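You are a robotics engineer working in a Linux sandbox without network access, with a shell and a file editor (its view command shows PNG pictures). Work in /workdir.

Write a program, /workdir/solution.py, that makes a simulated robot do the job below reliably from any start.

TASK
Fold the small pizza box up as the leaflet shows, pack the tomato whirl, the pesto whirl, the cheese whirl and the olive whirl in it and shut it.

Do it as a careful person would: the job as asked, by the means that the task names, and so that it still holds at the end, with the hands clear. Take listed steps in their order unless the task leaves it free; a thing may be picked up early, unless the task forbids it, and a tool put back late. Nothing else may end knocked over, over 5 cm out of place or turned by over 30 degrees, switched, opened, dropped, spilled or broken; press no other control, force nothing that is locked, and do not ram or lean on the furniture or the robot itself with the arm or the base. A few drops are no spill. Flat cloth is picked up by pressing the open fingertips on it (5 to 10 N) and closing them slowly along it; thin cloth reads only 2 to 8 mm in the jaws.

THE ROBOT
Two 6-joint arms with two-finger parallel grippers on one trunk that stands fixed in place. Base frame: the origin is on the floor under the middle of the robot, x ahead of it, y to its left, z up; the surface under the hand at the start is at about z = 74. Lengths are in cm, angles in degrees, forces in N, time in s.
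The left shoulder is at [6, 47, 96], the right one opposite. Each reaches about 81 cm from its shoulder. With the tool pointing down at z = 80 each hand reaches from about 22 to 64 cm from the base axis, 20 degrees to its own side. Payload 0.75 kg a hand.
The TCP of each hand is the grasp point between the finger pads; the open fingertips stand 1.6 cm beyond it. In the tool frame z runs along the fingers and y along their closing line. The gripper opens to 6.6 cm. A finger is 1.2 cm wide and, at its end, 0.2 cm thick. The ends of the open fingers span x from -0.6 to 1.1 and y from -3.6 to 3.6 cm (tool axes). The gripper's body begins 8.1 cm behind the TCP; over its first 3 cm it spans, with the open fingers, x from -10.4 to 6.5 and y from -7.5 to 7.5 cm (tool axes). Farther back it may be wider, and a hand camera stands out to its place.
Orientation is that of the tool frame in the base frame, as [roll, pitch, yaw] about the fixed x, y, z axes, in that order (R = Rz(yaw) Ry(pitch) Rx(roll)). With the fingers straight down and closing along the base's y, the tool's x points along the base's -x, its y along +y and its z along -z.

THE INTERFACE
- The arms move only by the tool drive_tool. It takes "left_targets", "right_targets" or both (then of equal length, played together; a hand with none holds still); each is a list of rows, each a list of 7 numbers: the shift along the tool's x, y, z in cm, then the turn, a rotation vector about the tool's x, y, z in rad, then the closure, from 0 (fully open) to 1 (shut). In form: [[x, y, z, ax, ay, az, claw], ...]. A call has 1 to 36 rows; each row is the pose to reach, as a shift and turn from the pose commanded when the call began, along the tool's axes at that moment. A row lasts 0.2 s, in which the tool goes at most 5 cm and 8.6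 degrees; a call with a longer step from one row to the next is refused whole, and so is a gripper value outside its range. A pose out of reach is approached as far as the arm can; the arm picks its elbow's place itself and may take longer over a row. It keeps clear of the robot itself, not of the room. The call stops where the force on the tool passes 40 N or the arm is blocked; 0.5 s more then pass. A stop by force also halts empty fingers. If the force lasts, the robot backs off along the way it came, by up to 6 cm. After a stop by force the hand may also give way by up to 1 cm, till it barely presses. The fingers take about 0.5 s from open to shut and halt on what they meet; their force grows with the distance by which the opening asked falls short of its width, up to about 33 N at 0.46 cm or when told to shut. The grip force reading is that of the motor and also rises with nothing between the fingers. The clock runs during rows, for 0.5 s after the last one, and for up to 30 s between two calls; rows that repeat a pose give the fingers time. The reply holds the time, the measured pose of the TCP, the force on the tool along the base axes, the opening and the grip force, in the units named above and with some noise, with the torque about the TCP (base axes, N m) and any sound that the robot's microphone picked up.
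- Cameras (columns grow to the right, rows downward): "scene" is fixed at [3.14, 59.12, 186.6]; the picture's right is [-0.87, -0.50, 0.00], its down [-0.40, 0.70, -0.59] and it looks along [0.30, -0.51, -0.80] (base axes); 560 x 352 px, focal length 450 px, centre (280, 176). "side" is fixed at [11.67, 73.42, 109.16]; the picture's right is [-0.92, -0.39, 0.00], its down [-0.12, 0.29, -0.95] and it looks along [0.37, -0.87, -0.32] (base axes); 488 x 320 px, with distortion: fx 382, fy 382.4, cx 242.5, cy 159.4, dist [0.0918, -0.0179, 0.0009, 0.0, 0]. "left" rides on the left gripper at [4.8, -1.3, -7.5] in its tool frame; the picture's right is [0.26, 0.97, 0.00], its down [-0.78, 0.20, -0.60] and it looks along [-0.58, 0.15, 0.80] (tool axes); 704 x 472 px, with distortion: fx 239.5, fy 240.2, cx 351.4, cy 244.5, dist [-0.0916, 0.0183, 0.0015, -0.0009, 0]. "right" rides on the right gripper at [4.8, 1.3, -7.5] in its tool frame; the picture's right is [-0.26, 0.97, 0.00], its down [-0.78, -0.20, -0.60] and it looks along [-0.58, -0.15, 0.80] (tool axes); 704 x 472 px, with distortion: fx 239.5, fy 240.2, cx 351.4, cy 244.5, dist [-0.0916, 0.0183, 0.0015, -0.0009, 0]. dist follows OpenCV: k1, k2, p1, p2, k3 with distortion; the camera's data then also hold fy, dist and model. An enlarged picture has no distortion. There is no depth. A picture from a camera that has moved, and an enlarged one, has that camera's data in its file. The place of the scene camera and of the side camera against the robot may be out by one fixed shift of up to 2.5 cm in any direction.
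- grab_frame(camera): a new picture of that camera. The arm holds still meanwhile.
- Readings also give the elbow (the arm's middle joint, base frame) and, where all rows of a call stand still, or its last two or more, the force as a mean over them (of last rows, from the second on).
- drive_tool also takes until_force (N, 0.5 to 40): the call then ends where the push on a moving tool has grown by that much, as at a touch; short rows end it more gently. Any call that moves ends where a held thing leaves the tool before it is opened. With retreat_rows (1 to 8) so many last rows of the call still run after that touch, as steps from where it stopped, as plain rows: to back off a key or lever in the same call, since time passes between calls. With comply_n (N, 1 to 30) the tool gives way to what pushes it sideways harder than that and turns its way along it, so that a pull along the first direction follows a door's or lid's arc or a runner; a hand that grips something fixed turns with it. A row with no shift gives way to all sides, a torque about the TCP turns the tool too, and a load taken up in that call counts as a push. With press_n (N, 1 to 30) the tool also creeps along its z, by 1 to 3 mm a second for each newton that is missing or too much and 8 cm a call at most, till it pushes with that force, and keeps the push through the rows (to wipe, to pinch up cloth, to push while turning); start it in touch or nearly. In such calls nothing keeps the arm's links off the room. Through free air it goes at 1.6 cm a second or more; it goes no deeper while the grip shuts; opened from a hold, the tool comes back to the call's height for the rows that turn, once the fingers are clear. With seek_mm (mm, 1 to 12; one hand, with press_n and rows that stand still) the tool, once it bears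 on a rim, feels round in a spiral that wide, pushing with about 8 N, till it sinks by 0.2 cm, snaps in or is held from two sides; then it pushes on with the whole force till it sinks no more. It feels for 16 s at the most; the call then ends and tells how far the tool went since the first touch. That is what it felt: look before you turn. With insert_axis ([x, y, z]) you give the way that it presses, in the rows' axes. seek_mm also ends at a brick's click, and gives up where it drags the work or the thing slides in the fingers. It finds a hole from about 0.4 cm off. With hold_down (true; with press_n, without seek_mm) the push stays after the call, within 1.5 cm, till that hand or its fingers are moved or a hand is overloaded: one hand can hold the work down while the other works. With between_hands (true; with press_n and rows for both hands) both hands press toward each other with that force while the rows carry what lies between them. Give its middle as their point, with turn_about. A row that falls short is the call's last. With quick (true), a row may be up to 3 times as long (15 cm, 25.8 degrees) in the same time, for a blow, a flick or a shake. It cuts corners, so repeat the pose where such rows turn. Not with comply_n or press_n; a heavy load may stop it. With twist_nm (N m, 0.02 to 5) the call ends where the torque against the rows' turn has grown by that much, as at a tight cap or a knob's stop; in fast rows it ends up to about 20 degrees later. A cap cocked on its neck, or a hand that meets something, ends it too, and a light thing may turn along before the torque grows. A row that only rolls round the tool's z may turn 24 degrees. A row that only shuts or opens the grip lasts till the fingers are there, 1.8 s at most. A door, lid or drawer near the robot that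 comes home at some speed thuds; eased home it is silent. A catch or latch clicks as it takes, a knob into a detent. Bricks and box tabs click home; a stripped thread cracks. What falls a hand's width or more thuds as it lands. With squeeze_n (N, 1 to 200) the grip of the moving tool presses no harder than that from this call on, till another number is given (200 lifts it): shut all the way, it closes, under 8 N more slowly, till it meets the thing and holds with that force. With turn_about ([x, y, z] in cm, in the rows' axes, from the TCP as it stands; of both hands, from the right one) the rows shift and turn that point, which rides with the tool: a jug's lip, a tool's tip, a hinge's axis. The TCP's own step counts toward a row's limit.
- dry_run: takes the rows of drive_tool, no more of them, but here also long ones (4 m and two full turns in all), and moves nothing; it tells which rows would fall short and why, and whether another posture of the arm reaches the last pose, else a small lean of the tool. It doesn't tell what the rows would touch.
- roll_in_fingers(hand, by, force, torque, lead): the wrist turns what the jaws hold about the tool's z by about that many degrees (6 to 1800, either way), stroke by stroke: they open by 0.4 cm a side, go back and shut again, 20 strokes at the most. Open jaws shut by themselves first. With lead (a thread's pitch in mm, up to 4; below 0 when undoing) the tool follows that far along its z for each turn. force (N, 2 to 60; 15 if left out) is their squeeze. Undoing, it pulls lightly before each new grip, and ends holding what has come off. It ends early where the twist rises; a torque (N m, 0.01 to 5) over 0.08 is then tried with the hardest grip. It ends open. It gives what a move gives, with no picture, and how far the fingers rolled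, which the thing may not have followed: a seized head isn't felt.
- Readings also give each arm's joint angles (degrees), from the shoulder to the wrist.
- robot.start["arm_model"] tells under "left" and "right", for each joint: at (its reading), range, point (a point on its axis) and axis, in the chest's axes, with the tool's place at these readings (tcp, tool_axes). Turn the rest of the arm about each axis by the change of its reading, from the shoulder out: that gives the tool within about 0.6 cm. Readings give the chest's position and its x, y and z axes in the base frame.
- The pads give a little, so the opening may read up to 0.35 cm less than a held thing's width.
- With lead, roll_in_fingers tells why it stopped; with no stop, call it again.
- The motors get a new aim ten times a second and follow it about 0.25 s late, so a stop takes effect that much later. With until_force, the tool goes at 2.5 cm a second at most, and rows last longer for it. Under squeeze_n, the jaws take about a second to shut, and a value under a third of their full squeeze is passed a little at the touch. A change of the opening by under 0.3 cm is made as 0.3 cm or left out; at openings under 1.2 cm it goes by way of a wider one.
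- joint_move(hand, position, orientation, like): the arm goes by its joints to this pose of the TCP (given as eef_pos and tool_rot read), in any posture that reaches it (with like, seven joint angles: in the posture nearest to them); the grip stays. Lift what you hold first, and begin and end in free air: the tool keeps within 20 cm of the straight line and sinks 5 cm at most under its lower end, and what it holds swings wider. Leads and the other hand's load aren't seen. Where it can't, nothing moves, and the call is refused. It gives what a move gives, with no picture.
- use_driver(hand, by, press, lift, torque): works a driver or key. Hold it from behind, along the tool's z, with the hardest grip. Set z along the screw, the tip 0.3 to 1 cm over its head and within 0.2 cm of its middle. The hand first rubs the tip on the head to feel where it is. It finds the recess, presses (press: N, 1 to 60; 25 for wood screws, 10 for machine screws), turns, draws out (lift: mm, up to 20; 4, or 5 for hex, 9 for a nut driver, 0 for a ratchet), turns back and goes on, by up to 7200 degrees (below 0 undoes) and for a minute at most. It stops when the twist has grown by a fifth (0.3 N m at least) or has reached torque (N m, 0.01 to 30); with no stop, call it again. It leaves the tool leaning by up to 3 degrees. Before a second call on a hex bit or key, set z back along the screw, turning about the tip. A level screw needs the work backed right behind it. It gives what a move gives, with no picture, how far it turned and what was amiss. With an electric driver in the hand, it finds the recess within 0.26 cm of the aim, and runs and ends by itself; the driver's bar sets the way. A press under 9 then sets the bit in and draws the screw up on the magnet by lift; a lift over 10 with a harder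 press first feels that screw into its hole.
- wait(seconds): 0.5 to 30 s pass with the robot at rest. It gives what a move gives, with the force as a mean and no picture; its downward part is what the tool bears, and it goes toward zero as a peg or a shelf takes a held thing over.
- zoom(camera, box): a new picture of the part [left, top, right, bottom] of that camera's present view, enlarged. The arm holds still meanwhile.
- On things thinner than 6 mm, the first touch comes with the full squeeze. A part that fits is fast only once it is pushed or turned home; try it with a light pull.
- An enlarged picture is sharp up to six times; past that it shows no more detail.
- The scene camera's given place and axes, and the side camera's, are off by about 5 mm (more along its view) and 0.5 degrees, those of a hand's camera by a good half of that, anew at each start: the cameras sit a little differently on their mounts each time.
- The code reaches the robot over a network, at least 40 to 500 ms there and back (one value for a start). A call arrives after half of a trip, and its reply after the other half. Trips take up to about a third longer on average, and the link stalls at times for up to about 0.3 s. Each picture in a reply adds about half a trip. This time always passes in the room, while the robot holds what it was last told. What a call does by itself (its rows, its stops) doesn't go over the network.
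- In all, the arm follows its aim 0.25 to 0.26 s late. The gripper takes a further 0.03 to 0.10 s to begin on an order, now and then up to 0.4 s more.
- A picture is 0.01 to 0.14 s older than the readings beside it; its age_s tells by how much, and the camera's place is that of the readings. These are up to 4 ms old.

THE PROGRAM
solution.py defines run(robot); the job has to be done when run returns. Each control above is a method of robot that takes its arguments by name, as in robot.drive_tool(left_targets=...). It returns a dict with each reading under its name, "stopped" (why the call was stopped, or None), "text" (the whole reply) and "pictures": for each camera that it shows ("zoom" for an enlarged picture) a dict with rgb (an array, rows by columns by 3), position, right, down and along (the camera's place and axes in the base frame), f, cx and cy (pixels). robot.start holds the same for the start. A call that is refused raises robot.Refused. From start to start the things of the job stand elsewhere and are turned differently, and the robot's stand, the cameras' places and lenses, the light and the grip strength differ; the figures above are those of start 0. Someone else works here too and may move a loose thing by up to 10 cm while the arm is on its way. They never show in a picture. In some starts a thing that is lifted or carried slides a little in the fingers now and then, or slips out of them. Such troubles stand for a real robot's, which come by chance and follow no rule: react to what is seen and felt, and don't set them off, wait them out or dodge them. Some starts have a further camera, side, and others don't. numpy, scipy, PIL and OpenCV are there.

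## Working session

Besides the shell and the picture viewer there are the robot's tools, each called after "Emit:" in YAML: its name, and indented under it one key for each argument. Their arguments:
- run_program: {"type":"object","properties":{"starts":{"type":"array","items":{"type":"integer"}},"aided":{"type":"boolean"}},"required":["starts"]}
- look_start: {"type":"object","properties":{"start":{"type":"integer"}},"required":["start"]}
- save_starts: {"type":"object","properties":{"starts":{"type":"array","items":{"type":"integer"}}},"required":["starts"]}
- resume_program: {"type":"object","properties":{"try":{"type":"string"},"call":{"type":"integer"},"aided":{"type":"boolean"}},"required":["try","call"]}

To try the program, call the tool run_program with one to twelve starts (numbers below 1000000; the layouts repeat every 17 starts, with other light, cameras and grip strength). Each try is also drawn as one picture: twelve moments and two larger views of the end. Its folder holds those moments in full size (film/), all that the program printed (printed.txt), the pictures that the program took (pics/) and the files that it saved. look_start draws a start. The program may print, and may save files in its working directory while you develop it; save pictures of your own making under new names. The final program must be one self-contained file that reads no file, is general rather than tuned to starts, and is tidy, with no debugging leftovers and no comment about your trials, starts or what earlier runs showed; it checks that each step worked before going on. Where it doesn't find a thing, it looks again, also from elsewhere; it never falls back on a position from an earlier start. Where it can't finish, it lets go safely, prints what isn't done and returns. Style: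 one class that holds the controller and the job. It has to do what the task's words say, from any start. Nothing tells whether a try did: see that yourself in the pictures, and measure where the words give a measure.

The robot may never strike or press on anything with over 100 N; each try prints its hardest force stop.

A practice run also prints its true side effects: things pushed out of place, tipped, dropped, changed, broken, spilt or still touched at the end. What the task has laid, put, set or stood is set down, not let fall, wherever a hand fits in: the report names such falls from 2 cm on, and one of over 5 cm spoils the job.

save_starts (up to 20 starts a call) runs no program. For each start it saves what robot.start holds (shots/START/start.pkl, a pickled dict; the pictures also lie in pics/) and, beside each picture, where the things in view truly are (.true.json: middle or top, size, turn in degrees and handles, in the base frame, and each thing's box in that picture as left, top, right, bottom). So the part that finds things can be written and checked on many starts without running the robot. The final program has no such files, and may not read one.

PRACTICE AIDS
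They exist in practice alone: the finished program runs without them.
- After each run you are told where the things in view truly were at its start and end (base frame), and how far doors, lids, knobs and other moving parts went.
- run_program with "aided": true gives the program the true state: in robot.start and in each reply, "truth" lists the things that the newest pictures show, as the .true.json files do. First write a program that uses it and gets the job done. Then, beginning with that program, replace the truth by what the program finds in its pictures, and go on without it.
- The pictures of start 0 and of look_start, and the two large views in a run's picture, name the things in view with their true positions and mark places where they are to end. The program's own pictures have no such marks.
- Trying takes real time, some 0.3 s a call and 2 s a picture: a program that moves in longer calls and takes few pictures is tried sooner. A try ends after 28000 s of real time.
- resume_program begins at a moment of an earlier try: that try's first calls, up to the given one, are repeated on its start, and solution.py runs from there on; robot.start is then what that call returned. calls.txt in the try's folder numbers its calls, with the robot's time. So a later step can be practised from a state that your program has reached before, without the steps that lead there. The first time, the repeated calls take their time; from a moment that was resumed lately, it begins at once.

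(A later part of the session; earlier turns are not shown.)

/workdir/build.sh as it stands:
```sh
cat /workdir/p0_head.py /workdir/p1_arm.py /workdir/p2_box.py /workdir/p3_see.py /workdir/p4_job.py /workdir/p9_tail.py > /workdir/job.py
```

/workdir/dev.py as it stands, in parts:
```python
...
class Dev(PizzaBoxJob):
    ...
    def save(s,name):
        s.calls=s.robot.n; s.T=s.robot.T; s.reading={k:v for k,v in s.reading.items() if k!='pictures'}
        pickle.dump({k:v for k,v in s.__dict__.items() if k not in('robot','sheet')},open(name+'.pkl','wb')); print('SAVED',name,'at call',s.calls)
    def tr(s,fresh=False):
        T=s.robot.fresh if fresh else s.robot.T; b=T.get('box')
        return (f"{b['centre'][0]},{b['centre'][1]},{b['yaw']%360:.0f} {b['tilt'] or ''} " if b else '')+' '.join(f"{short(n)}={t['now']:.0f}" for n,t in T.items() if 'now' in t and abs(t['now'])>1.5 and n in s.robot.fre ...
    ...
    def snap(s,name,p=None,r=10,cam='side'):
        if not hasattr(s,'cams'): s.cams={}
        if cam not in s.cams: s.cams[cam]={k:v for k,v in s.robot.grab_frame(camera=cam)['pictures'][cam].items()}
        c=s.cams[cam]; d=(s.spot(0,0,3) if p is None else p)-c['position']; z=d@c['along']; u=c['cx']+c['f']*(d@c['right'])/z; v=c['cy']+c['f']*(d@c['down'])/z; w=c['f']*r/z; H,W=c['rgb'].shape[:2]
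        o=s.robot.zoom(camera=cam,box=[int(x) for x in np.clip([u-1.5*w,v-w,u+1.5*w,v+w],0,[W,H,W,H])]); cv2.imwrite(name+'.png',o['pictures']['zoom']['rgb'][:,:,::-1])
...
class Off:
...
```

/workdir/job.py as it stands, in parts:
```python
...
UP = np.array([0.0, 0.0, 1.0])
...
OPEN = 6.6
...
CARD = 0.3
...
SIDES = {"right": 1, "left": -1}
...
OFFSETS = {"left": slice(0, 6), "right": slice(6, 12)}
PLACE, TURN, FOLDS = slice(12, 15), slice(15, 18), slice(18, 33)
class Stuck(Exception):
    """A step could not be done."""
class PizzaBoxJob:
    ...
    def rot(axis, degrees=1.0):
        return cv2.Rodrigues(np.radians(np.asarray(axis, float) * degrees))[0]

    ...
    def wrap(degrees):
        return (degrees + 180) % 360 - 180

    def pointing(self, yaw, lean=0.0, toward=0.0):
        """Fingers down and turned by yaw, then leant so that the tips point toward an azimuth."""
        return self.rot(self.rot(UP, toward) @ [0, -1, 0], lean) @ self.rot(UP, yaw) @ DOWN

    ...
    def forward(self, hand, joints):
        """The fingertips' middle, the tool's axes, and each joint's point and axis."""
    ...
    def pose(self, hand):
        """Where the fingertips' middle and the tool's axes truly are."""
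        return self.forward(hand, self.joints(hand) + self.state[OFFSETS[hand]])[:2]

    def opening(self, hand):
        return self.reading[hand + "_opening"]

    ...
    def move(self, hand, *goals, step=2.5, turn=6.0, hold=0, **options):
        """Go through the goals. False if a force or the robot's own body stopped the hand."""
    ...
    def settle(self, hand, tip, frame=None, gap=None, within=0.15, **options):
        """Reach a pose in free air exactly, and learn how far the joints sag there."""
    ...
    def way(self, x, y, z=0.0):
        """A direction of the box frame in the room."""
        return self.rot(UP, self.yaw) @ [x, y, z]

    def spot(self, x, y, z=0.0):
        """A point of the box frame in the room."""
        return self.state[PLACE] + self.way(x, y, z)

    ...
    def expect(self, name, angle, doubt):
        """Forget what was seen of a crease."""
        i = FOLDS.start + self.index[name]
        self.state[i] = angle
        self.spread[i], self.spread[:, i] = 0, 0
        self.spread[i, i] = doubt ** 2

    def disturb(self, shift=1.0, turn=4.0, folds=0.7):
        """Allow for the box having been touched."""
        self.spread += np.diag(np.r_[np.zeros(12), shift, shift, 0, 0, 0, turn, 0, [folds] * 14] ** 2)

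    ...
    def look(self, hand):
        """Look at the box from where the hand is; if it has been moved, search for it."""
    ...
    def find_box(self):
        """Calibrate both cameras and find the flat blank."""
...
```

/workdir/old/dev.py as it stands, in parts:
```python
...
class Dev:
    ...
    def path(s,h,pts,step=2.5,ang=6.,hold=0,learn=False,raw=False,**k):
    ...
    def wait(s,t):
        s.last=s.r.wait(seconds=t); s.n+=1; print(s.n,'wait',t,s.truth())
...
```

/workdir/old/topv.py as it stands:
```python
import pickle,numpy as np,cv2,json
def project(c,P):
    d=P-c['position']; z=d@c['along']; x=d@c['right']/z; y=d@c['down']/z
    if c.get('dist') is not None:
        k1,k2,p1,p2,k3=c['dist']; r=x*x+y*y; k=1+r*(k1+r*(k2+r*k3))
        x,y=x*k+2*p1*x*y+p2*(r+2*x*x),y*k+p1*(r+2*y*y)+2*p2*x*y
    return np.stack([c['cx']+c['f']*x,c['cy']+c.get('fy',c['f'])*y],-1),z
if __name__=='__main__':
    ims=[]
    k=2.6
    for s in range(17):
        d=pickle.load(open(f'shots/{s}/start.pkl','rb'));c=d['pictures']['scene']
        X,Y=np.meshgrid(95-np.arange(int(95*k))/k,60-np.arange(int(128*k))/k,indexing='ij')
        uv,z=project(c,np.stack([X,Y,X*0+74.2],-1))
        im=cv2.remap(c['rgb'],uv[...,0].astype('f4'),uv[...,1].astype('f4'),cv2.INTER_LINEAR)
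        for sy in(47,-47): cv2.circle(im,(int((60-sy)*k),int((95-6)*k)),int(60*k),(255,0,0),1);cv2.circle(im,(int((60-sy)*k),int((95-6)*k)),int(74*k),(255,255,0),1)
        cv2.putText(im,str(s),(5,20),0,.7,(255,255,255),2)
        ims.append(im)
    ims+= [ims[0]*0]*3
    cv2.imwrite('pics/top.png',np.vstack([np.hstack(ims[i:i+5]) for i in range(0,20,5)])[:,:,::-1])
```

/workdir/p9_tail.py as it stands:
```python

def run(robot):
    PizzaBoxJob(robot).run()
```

View /workdir/pics/m.png

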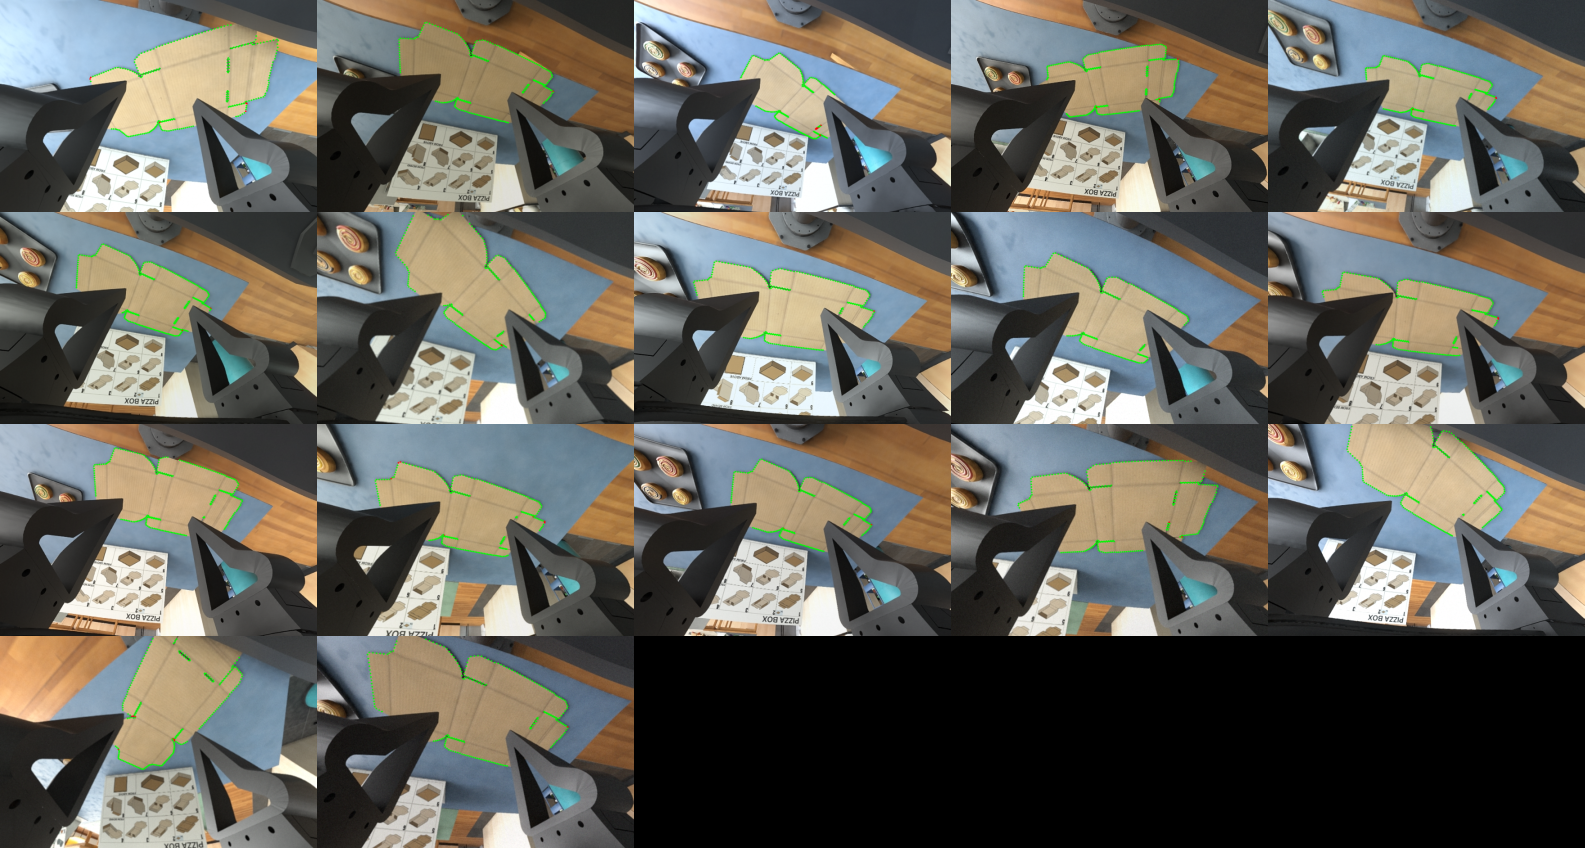

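```bash
cd /workdir
cat > p4_job.py <<'E'
    # ------------------------------------------------------------------ handling

    def facing(self, hand):
        """The tool's yaw at which the jaws close across the box and the camera faces its front or lid."""
        return self.yaw + (-90 if hand == "left" else 90)

    def hover(self, hand, place, **options):
        """Bring the hand over a pose that depends on the box, look, and correct till it is there."""
        for _ in range(4):
            goal = place()
            if not self.settle(hand, goal.tip, goal.frame, goal.gap, within=0.6, **options):
                raise Stuck(f"the {hand} hand is blocked")
            if not self.look(hand):
                raise Stuck("the box isn't to be seen")
            if np.linalg.norm(place().tip - self.pose(hand)[0]) < 1.5:
                return

    def drag(self, hand, xy, yaw, at=(0, 0), force=6):
        for _ in range(4):
            self.hover(hand, lambda: self.goal(self.spot(*at, 8), self.pointing(self.facing(hand)), OPEN))
            shift, turn = np.r_[xy - self.state[PLACE][:2], 0], self.wrap(yaw - self.yaw)
            if np.linalg.norm(shift) < 1.2 and abs(turn) < 4:
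                return
            frame = self.pointing(self.facing(hand))
            self.settle(hand, self.spot(*at, 1.2), frame)
            start = self.spot(*at, CARD)
            self.move(hand, self.goal(start), self.goal(push=-force * UP), step=0.5)
            self.state[PLACE] += shift
            self.state[TURN.stop - 1] += turn
            self.move(hand, self.goal(self.spot(*at, CARD), self.pointing(self.facing(hand)), push=-force * UP), step=0.7, turn=3)
            self.note('drag', hand)
            self.move(hand, self.goal(), self.goal(self.spot(*at, 8)))
            self.disturb(0.5 + 0.2 * np.linalg.norm(shift), 3 + 0.3 * abs(turn))

    def note(self, *a):
        pass

    def jaws(self, job, inside, roll, width, height=CARD, press=0.0, gap=None):
        """The hand astride a crease: one fingertip this far inside it, and rolled about that tip."""
        inward = -self.way(*self.outward[self.index[job.panel]])
        toward = np.degrees(np.arctan2(inward[1], inward[0]))
        across = -inward * np.cos(np.radians(roll)) + UP * np.sin(np.radians(roll))
        tip = self.spot(*job.at, height) + inside * inward + width / 2 * across
        return self.goal(tip, self.pointing(toward + 90 * job.outer, -roll, toward), width if gap is None else gap,
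                         -press * UP, -job.outer * width / 2 * (roll > -4))

    def span(self, job, inside, angle, roll):
        """The opening at which the outer finger touches the panel."""
        angle, roll, radius = np.radians(angle), np.radians(roll), np.linspace(0, job.width, 60)
        x = -radius * np.cos(angle) - CARD / 2 * np.sin(angle) - inside
        z = radius * np.sin(angle) - CARD / 2 * (1 + np.cos(angle))
        across, up = z * np.sin(roll) - x * np.cos(roll), x * np.sin(roll) + z * np.cos(roll)
        return across[up >= 0].max() if (up >= 0).any() else across[-1]

    def prise(self, job, roll=50, squeeze=8, press=15):
        """Raise a flat or low panel: pinch its edge against a fingertip on its neighbour and roll the hand."""
        hand, angle = job.hand, np.radians(self.angle(job.panel))
        edge, rise = job.width * np.cos(angle), max(job.width * np.sin(angle) - CARD / 2, 0)
        inside = OPEN - edge - 0.5
        if rise < 0.5:
            goal = self.jaws(job, inside, -7, OPEN, 1.8)
            self.settle(hand, goal.tip, goal.frame)
            self.move(hand, self.jaws(job, inside, -7, OPEN, 0.8, press=4), step=0.5)
            self.note('touch', hand, job)
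            inside += 0.6
            first = -3
            self.move(hand, self.jaws(job, inside, -5, OPEN, 0.55, press=2), self.jaws(job, inside, first, OPEN, press=press), step=0.3, turn=2)
        else:
            first = 0
            goal = self.jaws(job, inside, 0, OPEN, 1.5)
            self.settle(hand, goal.tip, goal.frame)
            self.move(hand, self.jaws(job, inside, 0, OPEN), self.jaws(job, inside, 0, OPEN, press=press), step=0.5)
        self.note('down', hand, job)
        self.move(hand, self.jaws(job, inside, first, min(inside + edge, OPEN), press=press, gap=0), hold=3, squeeze_n=squeeze)
        self.note('shut', hand, job)
        reach, goals = self.opening(hand) - edge, []
        for lean in np.linspace(first, roll, 7)[1:]:
            along = min(rise + reach * np.sin(np.radians(lean)), job.width)
            width = np.sqrt(job.width ** 2 - along ** 2) + reach * np.cos(np.radians(lean))
            goals.append(self.jaws(job, inside, lean, width, press=press, gap=0))
        for k in (0, 2, 4):
            self.move(hand, *goals[k:k + 2], turn=3)
            self.note('roll', hand, job)
        width = self.opening(hand)
        self.arms[hand].gap = width
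        self.move(hand, self.jaws(job, inside, roll - 5, OPEN, press=press / 3), self.jaws(job, inside, 10, OPEN, press=2),
                  self.jaws(job, inside, 5, OPEN, 2), self.jaws(job, inside, 0, OPEN, 7), squeeze_n=200)
        return roll + np.degrees(np.arcsin(along / job.width)), width

    def bend(self, job, target, most=40, squeeze=20, press=15, hold=0):
        """Fold a steep panel over: one fingertip holds its neighbour down while the other closes on it."""
        hand, angle = job.hand, self.angle(job.panel)
        inside = min(OPEN - job.width * np.cos(np.radians(angle)) - 0.7, job.width + 0.3)
        goal = self.jaws(job, inside, 0, OPEN, 1.5)
        self.settle(hand, goal.tip, goal.frame)
        self.move(hand, self.jaws(job, inside, 0, OPEN), self.jaws(job, inside, 0, OPEN, press=press), step=0.5)
        self.note('down', hand, job)
        goals = []
        for bent in np.linspace(angle, target, 16):
            roll = np.clip(0.8 * (bent - max(angle, 65)), 0, most)
            goals.append(self.jaws(job, inside, roll, self.span(job, inside, bent, roll), press=press))
        for k in range(0, 16, 4):
            self.move(hand, *goals[k:k + 4], turn=4, hold=1, squeeze_n=squeeze)
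            self.note('bend', hand, job)
        if hold:
            self.robot.wait(seconds=hold)
        self.move(hand, *goals[::-3], self.jaws(job, inside, 0, OPEN, press=2), self.jaws(job, inside, 0, OPEN, 7))

    def fold(self, job, rest, target, **k):
        """Crease a panel that lies beside a flat one, in stages, till it stays at about this angle."""
        for _ in range(8):
            self.hover(job.hand, lambda: self.jaws(job, 1.5, 0, OPEN, 7))
            angle = self.angle(job.panel)
            if angle >= rest:
                return
            if angle < 40:
                reached = self.prise(job)[0]
            else:
                reached = min(target, 135 if angle < 60 else 180)
                self.bend(job, reached, **k)
            self.expect(job.panel, (max(0.6 * reached - 8, angle) + angle) / 2, 15)
            self.disturb()
        raise Stuck(f"the {job.panel} doesn't stay up")
E
cat >> dev.py <<'E'
def note(s,tag,h,job=None):
    tip,R=s.pose(h); a=s.arms[h]; aim=s.forward(h,a.aim+s.state[OFFSETS[h]])[0]; w=s.opening(h); B=s.rot(UP,s.yaw)
    print(f"   {s.robot.n} {tag} {h[0]} at {(tip-s.state[PLACE])@B} err {(tip-aim)@B} w {w}/{a.gap:.1f} gf {s.reading[h+'_grip_force']:.0f} F {np.round(s.reading[h+'_force']).astype(int)} | {s.tr()}")
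Dev.note=note
E
sh build.sh; cat > solution.py <<'E'
import sys
sys.path.insert(0,'/workdir')
from dev import *
@guard
def run(robot):
    d=Dev(robot); d.find_box()
    d.hover('left',lambda:d.goal(d.spot(0,0,16),d.pointing(d.facing('left')-45,15,-45)))
    d.drag('left',(39,16),180)
    for side,k in SIDES.items():
        job=SimpleNamespace(hand='left',panel=side+' side',at=(8.15*k,-2),outer=k,width=5.1)
        d.fold(job,74,146,hold=20*(k<0))
        d.save('s'+side)
E
```

```text
(no output)
```

Emit:
run_program:
  starts: [7]
  aided: true

```text
start 7: the program ran to its end; ended at 4 s after 2 calls; force stops 0; side effects: none; picture: runs/023_start7/film.png
truly, at the start (base frame, cm): small pizza box middle [41.1, 7.8, 74.1], turned -177.0 degrees; tomato whirl middle [35.7, -35.6, 75.5], turned -81.0 degrees; small pizza box inside top [41.1, 7.7, 74.3], turned -177.0 degrees; pesto whirl middle [37.1, -44.1, 75.5], turned -11.0 degrees; cheese whirl middle [44.2, -34.2, 75.5], turned 59.0 degrees; olive whirl middle [45.6, -42.7, 75.5], turned 129.0 degrees; small pizza box right back ear middle [31.0, -3.9, 74.1], turned to 0.0 degrees (shut 90.0, open 0.0); small pizza box right side middle [30.4, 7.3, 74.1], turned to -0.0 degrees (shut 90.0, open 0.0); small pizza box back wall middle [41.7, -3.4, 74.1], turned to -0.0 degrees (shut 90.0, open 0.0); small pizza box right lid wing middle [32.6, -14.9, 74.1], turned to 0.0 degrees (shut 90.0, open 0.0); small pizza box lid middle [42.2, -14.1, 74.1], turned to 0.0 degrees (shut 90.0, open 0.0); small pizza box right front ear middle [29.8, 18.5, 74.1], turned to -0.0 degrees (shut 90.0, open 0.0); small pizza box left back ear middle [52.4, -2.8, 74.1], turned to 0.0 degrees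 (shut 90.0, open 0.0); small pizza box front wall middle [40.5, 19.0, 74.1], turned to -0.0 degrees (shut 90.0, open 0.0); small pizza box left side middle [51.8, 8.4, 74.1], turned to -0.0 degrees (shut 90.0, open 0.0); small baking tray middle [40.7, -39.2, 74.5], turned -81.0 degrees
truly, at the end (base frame, cm): small pizza box middle [41.1, 7.8, 74.1], turned -177.0 degrees; tomato whirl middle [35.7, -35.6, 75.5], turned -81.0 degrees; small pizza box inside top [41.1, 7.7, 74.3], turned -177.0 degrees; pesto whirl middle [37.1, -44.1, 75.5], turned -11.0 degrees; cheese whirl middle [44.2, -34.2, 75.5], turned 59.0 degrees; olive whirl middle [45.6, -42.7, 75.5], turned 129.0 degrees; small pizza box front wall middle [40.5, 19.0, 74.1], turned to -0.0 degrees (shut 90.0, open 0.0); small pizza box right side middle [30.4, 7.3, 74.1], turned to -0.0 degrees (shut 90.0, open 0.0); small pizza box left side middle [51.8, 8.4, 74.1], turned to -0.0 degrees (shut 90.0, open 0.0); small pizza box back wall middle [41.7, -3.4, 74.1], turned to -0.0 degrees (shut 90.0, open 0.0); small pizza box wall top middle [40.4, 21.9, 74.1], turned to -0.0 degrees (shut 90.0, open 0.0); small pizza box right front ear middle [29.8, 18.5, 74.1], turned to -0.0 degrees (shut 90.0, open 0.0); small pizza box left front ear middle [51.2, 19.6, 74.1], turned to -0.0 degrees (shut 90.0, open 0.0); small pizza box right back ear middle [31.0, -3.9, 74.1], turned to 0.0 degrees (shut 90.0, open 0.0); small pizza box left back ear middle [52.4, -2.8, 74.1], turned to 0.0 degrees (shut 90.0, open 0.0); small pizza box inner wall middle [40.2, 24.8, 74.1], turned to -0.0 degrees (shut 90.0, open 0.0)
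truly, parts that move: small pizza box right back ear turns from 90 (shut) to 0 (open) degrees: 0 at the start, 0 to 0 on the way, 0 at the end; small pizza box right side turns from 90 (shut) to 0 (open) degrees: -0 at the start, -0 to -0 on the way, -0 at the end; small pizza box back wall turns from 90 (shut) to 0 (open) degrees: -0 at the start, -0 to -0 on the way, -0 at the end; small pizza box right lid wing turns from 90 (shut) to 0 (open) degrees: 0 at the start, 0 to 0 on the way, 0 at the end; small pizza box lid turns from 90 (shut) to 0 (open) degrees: 0 at the start, 0 to 0 on the way, 0 at the end; small pizza box right front ear turns from 90 (shut) to 0 (open) degrees: -0 at the start, -0 to -0 on the way, -0 at the end; small pizza box left back ear turns from 90 (shut) to 0 (open) degrees: 0 at the start, 0 to 0 on the way, 0 at the end; small pizza box front wall turns from 90 (shut) to 0 (open) degrees: -0 at the start, -0 to -0 on the way, -0 at the end
 0 look l ok 60/113 s0 box 40.7,7.6,182 err(-0.4,-0.2,-1) 
ecent call last):
  File "/workdir/dev.py", line 58, in run
    try: f(robot)
  File "solution.py", line 7, in run
    d.hover('left',lambda:d.goal(d.spot(0,0,16),d.pointing(d.facing('left')-45,15,-45)))
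  File "/workdir/job.py", line 594, in hover
    if not self.look(hand):
  File "/workdir/job.py", line 565, in look
    view = self.take(hand)
  File "/workdir/job.py", line 314, in take
    return self.prepare(hand, self.reading["pictures"][hand])
  File "/workdir/job.py", line 318, in prepare
    tcp, frame = self.read_pose(hand)
  File "/workdir/job.py", line 111, in read_pose
    turn = Rotation.from_euler("xyz", self.reading[hand + "_tool_rot"], degrees=True)
KeyError: 'left_tool_rot'
```

```bash
cd /workdir; cat runs/023*/log.txt
```

```text
cat: 'runs/023*/log.txt': No such file or directory
```

```bash
cd /workdir; ls; wc -l p*.py dev.py solution.py
```

```text
__pycache__
build.sh
dev.py
job.py
mont.py
old
outl.npy
p0_head.py
p1_arm.py
p2_box.py
p3_see.py
p4_job.py
p9_tail.py
pics
runs
shots
solution.py
start0
t1.py
   90 p0_head.py
  138 p1_arm.py
   80 p2_box.py
  273 p3_see.py
  123 p4_job.py
    3 p9_tail.py
   69 dev.py
   12 solution.py
  788 total
```

```bash
cd /workdir; cat p0_head.py p1_arm.py p2_box.py
```

```text
"""Fold the small pizza box as its leaflet shows, pack the four whirls in it and shut it.

Lengths are in cm, angles in degrees and forces in N. The box frame has its origin under the
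middle of the base, x toward the right side wall, y toward the lid and z up.
"""
import re
from types import SimpleNamespace

import cv2
import numpy as np
from scipy.spatial.transform import Rotation

HANDS = ("left", "right")
UP = np.array([0.0, 0.0, 1.0])
DOWN = np.diag([-1.0, 1.0, -1.0])

# The gripper and the arm.
OPEN = 6.6
TIP = np.array([0.3, 0.0, 1.6])
FINGER = np.array([[1.56, 1.37, -1.4], [0.99, -0.02, 1.6], [-0.01, -0.03, 1.6], [-1.04, 0.23, -1.4]])
JOINTS = [0, 1, 3, 4, 5, 6]
STICTION = np.array([0.2, 1.1, 0.5, 0.25, 0.25, 0.25])
STIFFNESS = np.array([130.0, 115.0, 170.0, 20.0, 60.0, 20.0])

# The blank: name, parent, a point of the crease, the way out from it, and the right half's outline.
CARD = 0.3
SPINE = [
    ("base", None, (0, 0), (0, 1), [(8.15, -8.65), (8.15, 8.65)]),
    ("front", "base", (0, -8.65), (0, -1), [(8.3, -8.65), (8.3, -13.75)]),
    ("top", "front", (0, -13.75), (0, -1), [(7.9, -13.75), (7.9, -14.5)]),
    ("inner", "top", (0, -14.5), (0, -1),
     [(7.9, -14.5), (7.6, -19.5), (6.2, -19.5), (6.1, -19.8), (2.9, -19.8), (2.8, -19.5)]),
    ("back", "base", (0, 8.65), (0, 1), [(8.15, 8.65), (8.15, 13.75)]),
    ("lid", "back", (0, 13.75), (0, 1), [(7.7, 13.75), (7.7, 14.35), (7.7, 29.3), (7.7, 30.05)]),
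    ("flap", "lid", (0, 30.05), (0, 1), [(7.15, 30.05), (6.05, 34.35)]),
]
PAIRS = [
    ("side", "base", (8.15, 0), (1, 0), [(8.15, -8.33), (13.25, -8.33), (13.25, 8.33), (8.15, 8.33)]),
    ("front ear", "side", (10.8, -8.33), (0, -1),
     [(8.44, -8.33), (13.1, -8.33), (13.1, -12.4), (12.1, -14.35), (8.44, -14.35)]),
    ("back ear", "side", (10.8, 8.33), (0, 1),
     [(8.44, 8.33), (13.1, 8.33), (13.1, 12.15), (12.1, 14.15), (8.44, 14.15)]),
    ("wing", "lid", (7.7, 22), (1, 0),
     [(7.7, 14.35), (8.7, 14.6), (9.6, 15.35), (10.8, 16.8), (12, 19.1), (12, 27.75), (7.7, 29.3)]),
]
SLOT = [(2.65, -8.33), (6.35, -8.33), (6.35, -7.87), (2.65, -7.87)]
SIDES = {"right": 1, "left": -1}

# What is estimated: each arm's joint offsets, the box's place and turn, and the angle of each crease.
OFFSETS = {"left": slice(0, 6), "right": slice(6, 12)}
PLACE, TURN, FOLDS = slice(12, 15), slice(15, 18), slice(18, 33)


class Stuck(Exception):
    """A step could not be done."""


class PizzaBoxJob:
    def __init__(self, robot):
        self.robot = robot
        self.reading = robot.start
        self.random = np.random.default_rng(0)
        self.state = np.zeros(FOLDS.stop)
        self.state[PLACE] = 40, 10, 74
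        self.spread = np.diag(np.r_[[1.5, 1.5, 1.5, 2.5, 3, 3.5] * 2, 30, 30, 0.3, 0.1, 0.1, 90, [0.2] * 15] ** 2)
        self.build_blank()
        self.arms = {hand: self.build_arm(hand) for hand in HANDS}

    # ------------------------------------------------------------------ geometry

    @staticmethod
    def rot(axis, degrees=1.0):
        return cv2.Rodrigues(np.radians(np.asarray(axis, float) * degrees))[0]

    @staticmethod
    def rotvec(matrix):
        return Rotation.from_matrix(matrix).as_rotvec(degrees=True)

    @staticmethod
    def unit(vector):
        return vector / (np.linalg.norm(vector, axis=-1, keepdims=True) + 1e-9)

    @staticmethod
    def wrap(degrees):
        return (degrees + 180) % 360 - 180

    def pointing(self, yaw, lean=0.0, toward=0.0):
        """Fingers down and turned by yaw, then leant so that the tips point toward an azimuth."""
        return self.rot(self.rot(UP, toward) @ [0, -1, 0], lean) @ self.rot(UP, yaw) @ DOWN

    # ------------------------------------------------------------------ the arms

    def build_arm(self, hand):
        model = self.reading["arm_model"][hand]
        chest, axes = np.array(self.reading["chest position"]), np.array(self.reading["chest axes"])
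        arm = SimpleNamespace(
            zero=np.array(model["at"])[JOINTS],
            limits=np.array(model["range"])[JOINTS].T,
            points=np.array(model["point"])[JOINTS] @ axes + chest,
            axes=self.unit(np.array(model["axis"])[JOINTS] @ axes),
            tcp=np.array(model["tcp"]) @ axes + chest,
            frame=Rotation.from_matrix((np.array(model["tool_axes"]) @ axes).T).as_matrix(),
            sag=np.zeros(6), sense=np.zeros(6), load=np.zeros(6), gap=OPEN, mount=np.zeros(6), masks={})
        tcp, frame = self.read_pose(hand)
        level = self.pointing(np.round(self.rotvec(frame @ DOWN)[2] / 15) * 15)
        arm.sent = tcp, level if np.linalg.norm(self.rotvec(frame @ level.T)) < 2.5 else frame
        arm.aim = self.joints(hand)
        return arm

    def read_pose(self, hand):
        turn = Rotation.from_euler("xyz", self.reading[hand + "_tool_rot"], degrees=True)
        return np.array(self.reading[hand + "_eef_pos"], float), turn.as_matrix()

    def joints(self, hand):
        return np.array(self.reading[hand + "_joint angles"], float)[JOINTS]

    def forward(self, hand, joints):
        """The fingertips' middle, the tool's axes, and each joint's point and axis."""
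        arm = self.arms[hand]
        turn, shift, points, axes = np.eye(3), np.zeros(3), [], []
        for point, axis, angle in zip(arm.points, arm.axes, joints - arm.zero):
            points.append(turn @ point + shift)
            axes.append(turn @ axis)
            turn = turn @ self.rot(axis, angle)
            shift = points[-1] - turn @ point
        frame = turn @ arm.frame
        return turn @ arm.tcp + shift + frame @ TIP, frame, np.array(points), np.array(axes)

    def inverse(self, hand, tip, frame, seed, margin=0.0):
        """The joint readings at which the hand truly has this pose, and by how much they miss it."""
        low, high = self.arms[hand].limits
        offsets, joints = self.state[OFFSETS[hand]], np.array(seed, float)
        for _ in range(40):
            at, axes_now, points, axes = self.forward(hand, joints + offsets)
            error = np.r_[tip - at, 0.35 * self.rotvec(frame @ axes_now.T)]
            if np.abs(error).max() < 2e-3:
                break
            slope = np.c_[np.radians(np.cross(axes, at - points)), 0.35 * axes].T
            step = slope.T @ np.linalg.solve(slope @ slope.T + 1e-4 * np.eye(6), error)
            joints = np.clip(joints + step * min(1, 17 / np.abs(step).max()), low + margin, high - margin)
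        return joints, np.linalg.norm(error)

    def pose(self, hand):
        """Where the fingertips' middle and the tool's axes truly are."""
        return self.forward(hand, self.joints(hand) + self.state[OFFSETS[hand]])[:2]

    def opening(self, hand):
        return self.reading[hand + "_opening"]

    @staticmethod
    def goal(tip=None, frame=None, gap=None, push=(0, 0, 0), finger=0.0):
        """A pose and opening to reach, and the force to exert there at this place along the jaws."""
        return SimpleNamespace(tip=tip, frame=frame, gap=gap, push=np.array(push, float), finger=finger)

    def plan(self, hand, goals, step, turn, hold):
        """Rows of joint angles, with the lead that the soft and sticky joints need to get there."""
        arm = self.arms[hand]
        offsets = self.state[OFFSETS[hand]]
        joints, sense, load, gap = arm.aim, arm.sense, arm.load, arm.gap
        tip, frame = self.forward(hand, joints + offsets)[:2]
        rows, before = [], None
        for goal in goals:
            end_tip = tip if goal.tip is None else np.array(goal.tip, float)
            end_frame = frame if goal.frame is None else goal.frame
            end_gap = gap if goal.gap is None else goal.gap
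            swing = self.rotvec(end_frame @ frame.T)
            end_load = np.r_[goal.push, np.cross(end_frame[:, 1] * goal.finger, goal.push)]
            count = int(np.ceil(max(1, np.linalg.norm(end_tip - tip) / step, np.linalg.norm(swing) / turn,
                                    np.linalg.norm(end_load[:3] - load[:3]) / 5)))
            for part in np.arange(1, count + 1) / count:
                at = tip + part * (end_tip - tip)
                wrench = load + part * (end_load - load)
                reached, miss = self.inverse(hand, at, self.rot(swing, part) @ frame, joints)
                if miss > 0.5:
                    raise Stuck(f"the {hand} hand can't reach {np.round(at, 1)}")
                points, axes = self.forward(hand, reached + offsets)[2:]
                levers = np.c_[np.cross(axes, at - points), axes] / 100
                lead = np.degrees(levers @ wrench / STIFFNESS)
                if before is None:
                    before = joints + np.degrees(levers @ load / STIFFNESS)
                sense = np.clip(sense + (reached + lead - before) / 0.15, -1, 1)
                joints, before = reached, reached + lead
                rows.append(SimpleNamespace(aim=joints, sense=sense, load=wrench, gap=gap + part * (end_gap - gap),
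                                            joints=before + arm.sag + STICTION * sense))
            tip, frame, gap, load = end_tip, end_frame, end_gap, end_load
        return rows + rows[-1:] * hold

    def move(self, hand, *goals, step=2.5, turn=6.0, hold=0, **options):
        """Go through the goals. False if a force or the robot's own body stopped the hand."""
        arm = self.arms[hand]
        queue, (last_tcp, last_frame) = [], arm.sent
        for row in self.plan(hand, goals, step, turn, hold):
            tip, frame = self.forward(hand, row.joints)[:2]
            shift, swing = tip - frame @ TIP - last_tcp, self.rotvec(frame @ last_frame.T)
            count = int(np.ceil(max(1, np.linalg.norm(shift) / 4.8, np.linalg.norm(swing) / 8.3)))
            for part in np.arange(1, count + 1) / count:
                queue.append((last_tcp + part * shift, self.rot(swing, part) @ last_frame, row))
            last_tcp, last_frame = queue[-1][:2]
        for first in range(0, len(queue), 36):
            chunk, (origin, axes) = queue[first:first + 36], arm.sent
            rows = [np.r_[(tcp - origin) @ axes, np.radians(self.rotvec(axes.T @ frame)),
                          np.clip(1 - row.gap / OPEN, 0, 1)].tolist() for tcp, frame, row in chunk]
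            self.reading = self.robot.drive_tool(**{hand + "_targets": rows}, **options)
            tcp, frame, row = chunk[-1]
            stopped = self.reading["stopped"]
            if stopped:
                number = re.search(r"row (\d+)", stopped)
                row = chunk[min(int(number.group(1)), len(chunk)) - 1][2] if number else row
                arm.sent, arm.aim, arm.gap = self.read_pose(hand), self.joints(hand), row.gap
                arm.sense, arm.load = np.zeros(6), np.zeros(6)
                return False
            arm.sent, arm.aim, arm.sense, arm.load, arm.gap = (tcp, frame), row.aim, row.sense, row.load, row.gap
        return "out of reach" not in self.reading["text"]

    def settle(self, hand, tip, frame=None, gap=None, within=0.15, **options):
        """Reach a pose in free air exactly, and learn how far the joints sag there."""
        arm = self.arms[hand]
        for _ in range(3):
            if not self.move(hand, self.goal(tip, frame, gap), **options):
                return False
            lag = arm.aim - self.joints(hand)
            if np.abs(lag).max() > 5:
                return False
            arm.sag = np.clip(arm.sag + 0.8 * lag, -3, 3)
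            if np.linalg.norm(self.pose(hand)[0] - tip) < within:
                break
        return True

    # ------------------------------------------------------------------ the box

    def build_blank(self):
        """The panels, a map of which one covers each spot of the flat blank, and points along their edges."""
        panels = [(name, parent, crease, out, np.array(half + [(-x, y) for x, y in half[::-1]], float))
                  for name, parent, crease, out, half in SPINE]
        for side, sign in SIDES.items():
            flip = np.array([sign, 1.0])
            panels += [(f"{side} {name}", f"{side} side" if parent == "side" else parent, flip * crease, flip * out,
                        flip * outline) for name, parent, crease, out, outline in PAIRS]
        self.index = {panel[0]: i for i, panel in enumerate(panels)}
        self.parent = [self.index.get(panel[1], -1) for panel in panels]
        self.crease = np.array([[*panel[2], CARD / 2] for panel in panels])
        self.outward = np.array([[*panel[3], 0.0] for panel in panels])
        self.hinge = np.cross(self.outward, UP)
        self.carried = np.zeros((len(panels), len(panels)), bool)
        self.sheet = np.full((1200, 600), -1, np.int16)
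        for i, panel in enumerate(panels):
            cv2.fillPoly(self.sheet, [np.round((panel[4] + [15, 22]) * 320).astype(np.int32)], i, shift=4)
            if i:
                self.carried[i] = self.carried[self.parent[i]]
                self.carried[i, i] = True
        loops = [(i, panel[4], 1) for i, panel in enumerate(panels)]
        loops += [(0, np.array(SLOT) * [sign, 1], -1) for sign in SIDES.values()]
        rows = []
        for i, corners, solid in loops:
            following = np.roll(corners, -1, 0)
            way = solid * np.sign(np.sum(corners[:, 0] * following[:, 1] - corners[:, 1] * following[:, 0]))
            for start, end in zip(corners, following):
                length, along = np.linalg.norm(end - start), self.unit(end - start)
                out, count = way * np.array([along[1], -along[0]]), round(length / 0.7)
                for k in range(count):
                    point = start + (k + 0.5) / count * (end - start)
                    other = self.panel_at(point + 0.08 * out)
                    fold = -1 if other < 0 else other if self.parent[other] == i else i if self.parent[i] == other else -1
                    rows.append([i, fold, *point, 0, *along, 0, *out, 0, length / count])
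        rows = np.array(rows)
        self.rim = SimpleNamespace(panel=rows[:, 0].astype(int), fold=rows[:, 1].astype(int), point=rows[:, 2:5],
                                   along=rows[:, 5:8], out=rows[:, 8:11], length=rows[:, 11])

    def panel_at(self, flat):
        cell = np.clip(np.round((flat[..., :2] + [15, 22]) * 20), 0, [599, 1199]).astype(int)
        return self.sheet[cell[..., 1], cell[..., 0]]

    def panel_frames(self, state):
        """The turn and shift that take each panel from the flat blank to its place in the room."""
        roll, pitch, yaw = state[TURN]
        turns, shifts = [self.rot([roll, pitch, 0]) @ self.rot(UP, yaw)], [state[PLACE]]
        for i, angle in list(enumerate(state[FOLDS]))[1:]:
            parent = self.parent[i]
            turns.append(turns[parent] @ self.rot(self.hinge[i], angle))
            shifts.append(shifts[parent] + (turns[parent] - turns[i]) @ self.crease[i])
        return np.array(turns), np.array(shifts)

    @property
    def yaw(self):
        return self.state[TURN][2]

    def way(self, x, y, z=0.0):
        """A direction of the box frame in the room."""
        return self.rot(UP, self.yaw) @ [x, y, z]

    def spot(self, x, y, z=0.0):
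        """A point of the box frame in the room."""
        return self.state[PLACE] + self.way(x, y, z)

    def angle(self, *names):
        return sum(self.state[FOLDS][self.index[name]] for name in names)

    def expect(self, name, angle, doubt):
        """Forget what was seen of a crease."""
        i = FOLDS.start + self.index[name]
        self.state[i] = angle
        self.spread[i], self.spread[:, i] = 0, 0
        self.spread[i, i] = doubt ** 2

    def disturb(self, shift=1.0, turn=4.0, folds=0.7):
        """Allow for the box having been touched."""
        self.spread += np.diag(np.r_[np.zeros(12), shift, shift, 0, 0, 0, turn, 0, [folds] * 14] ** 2)
```

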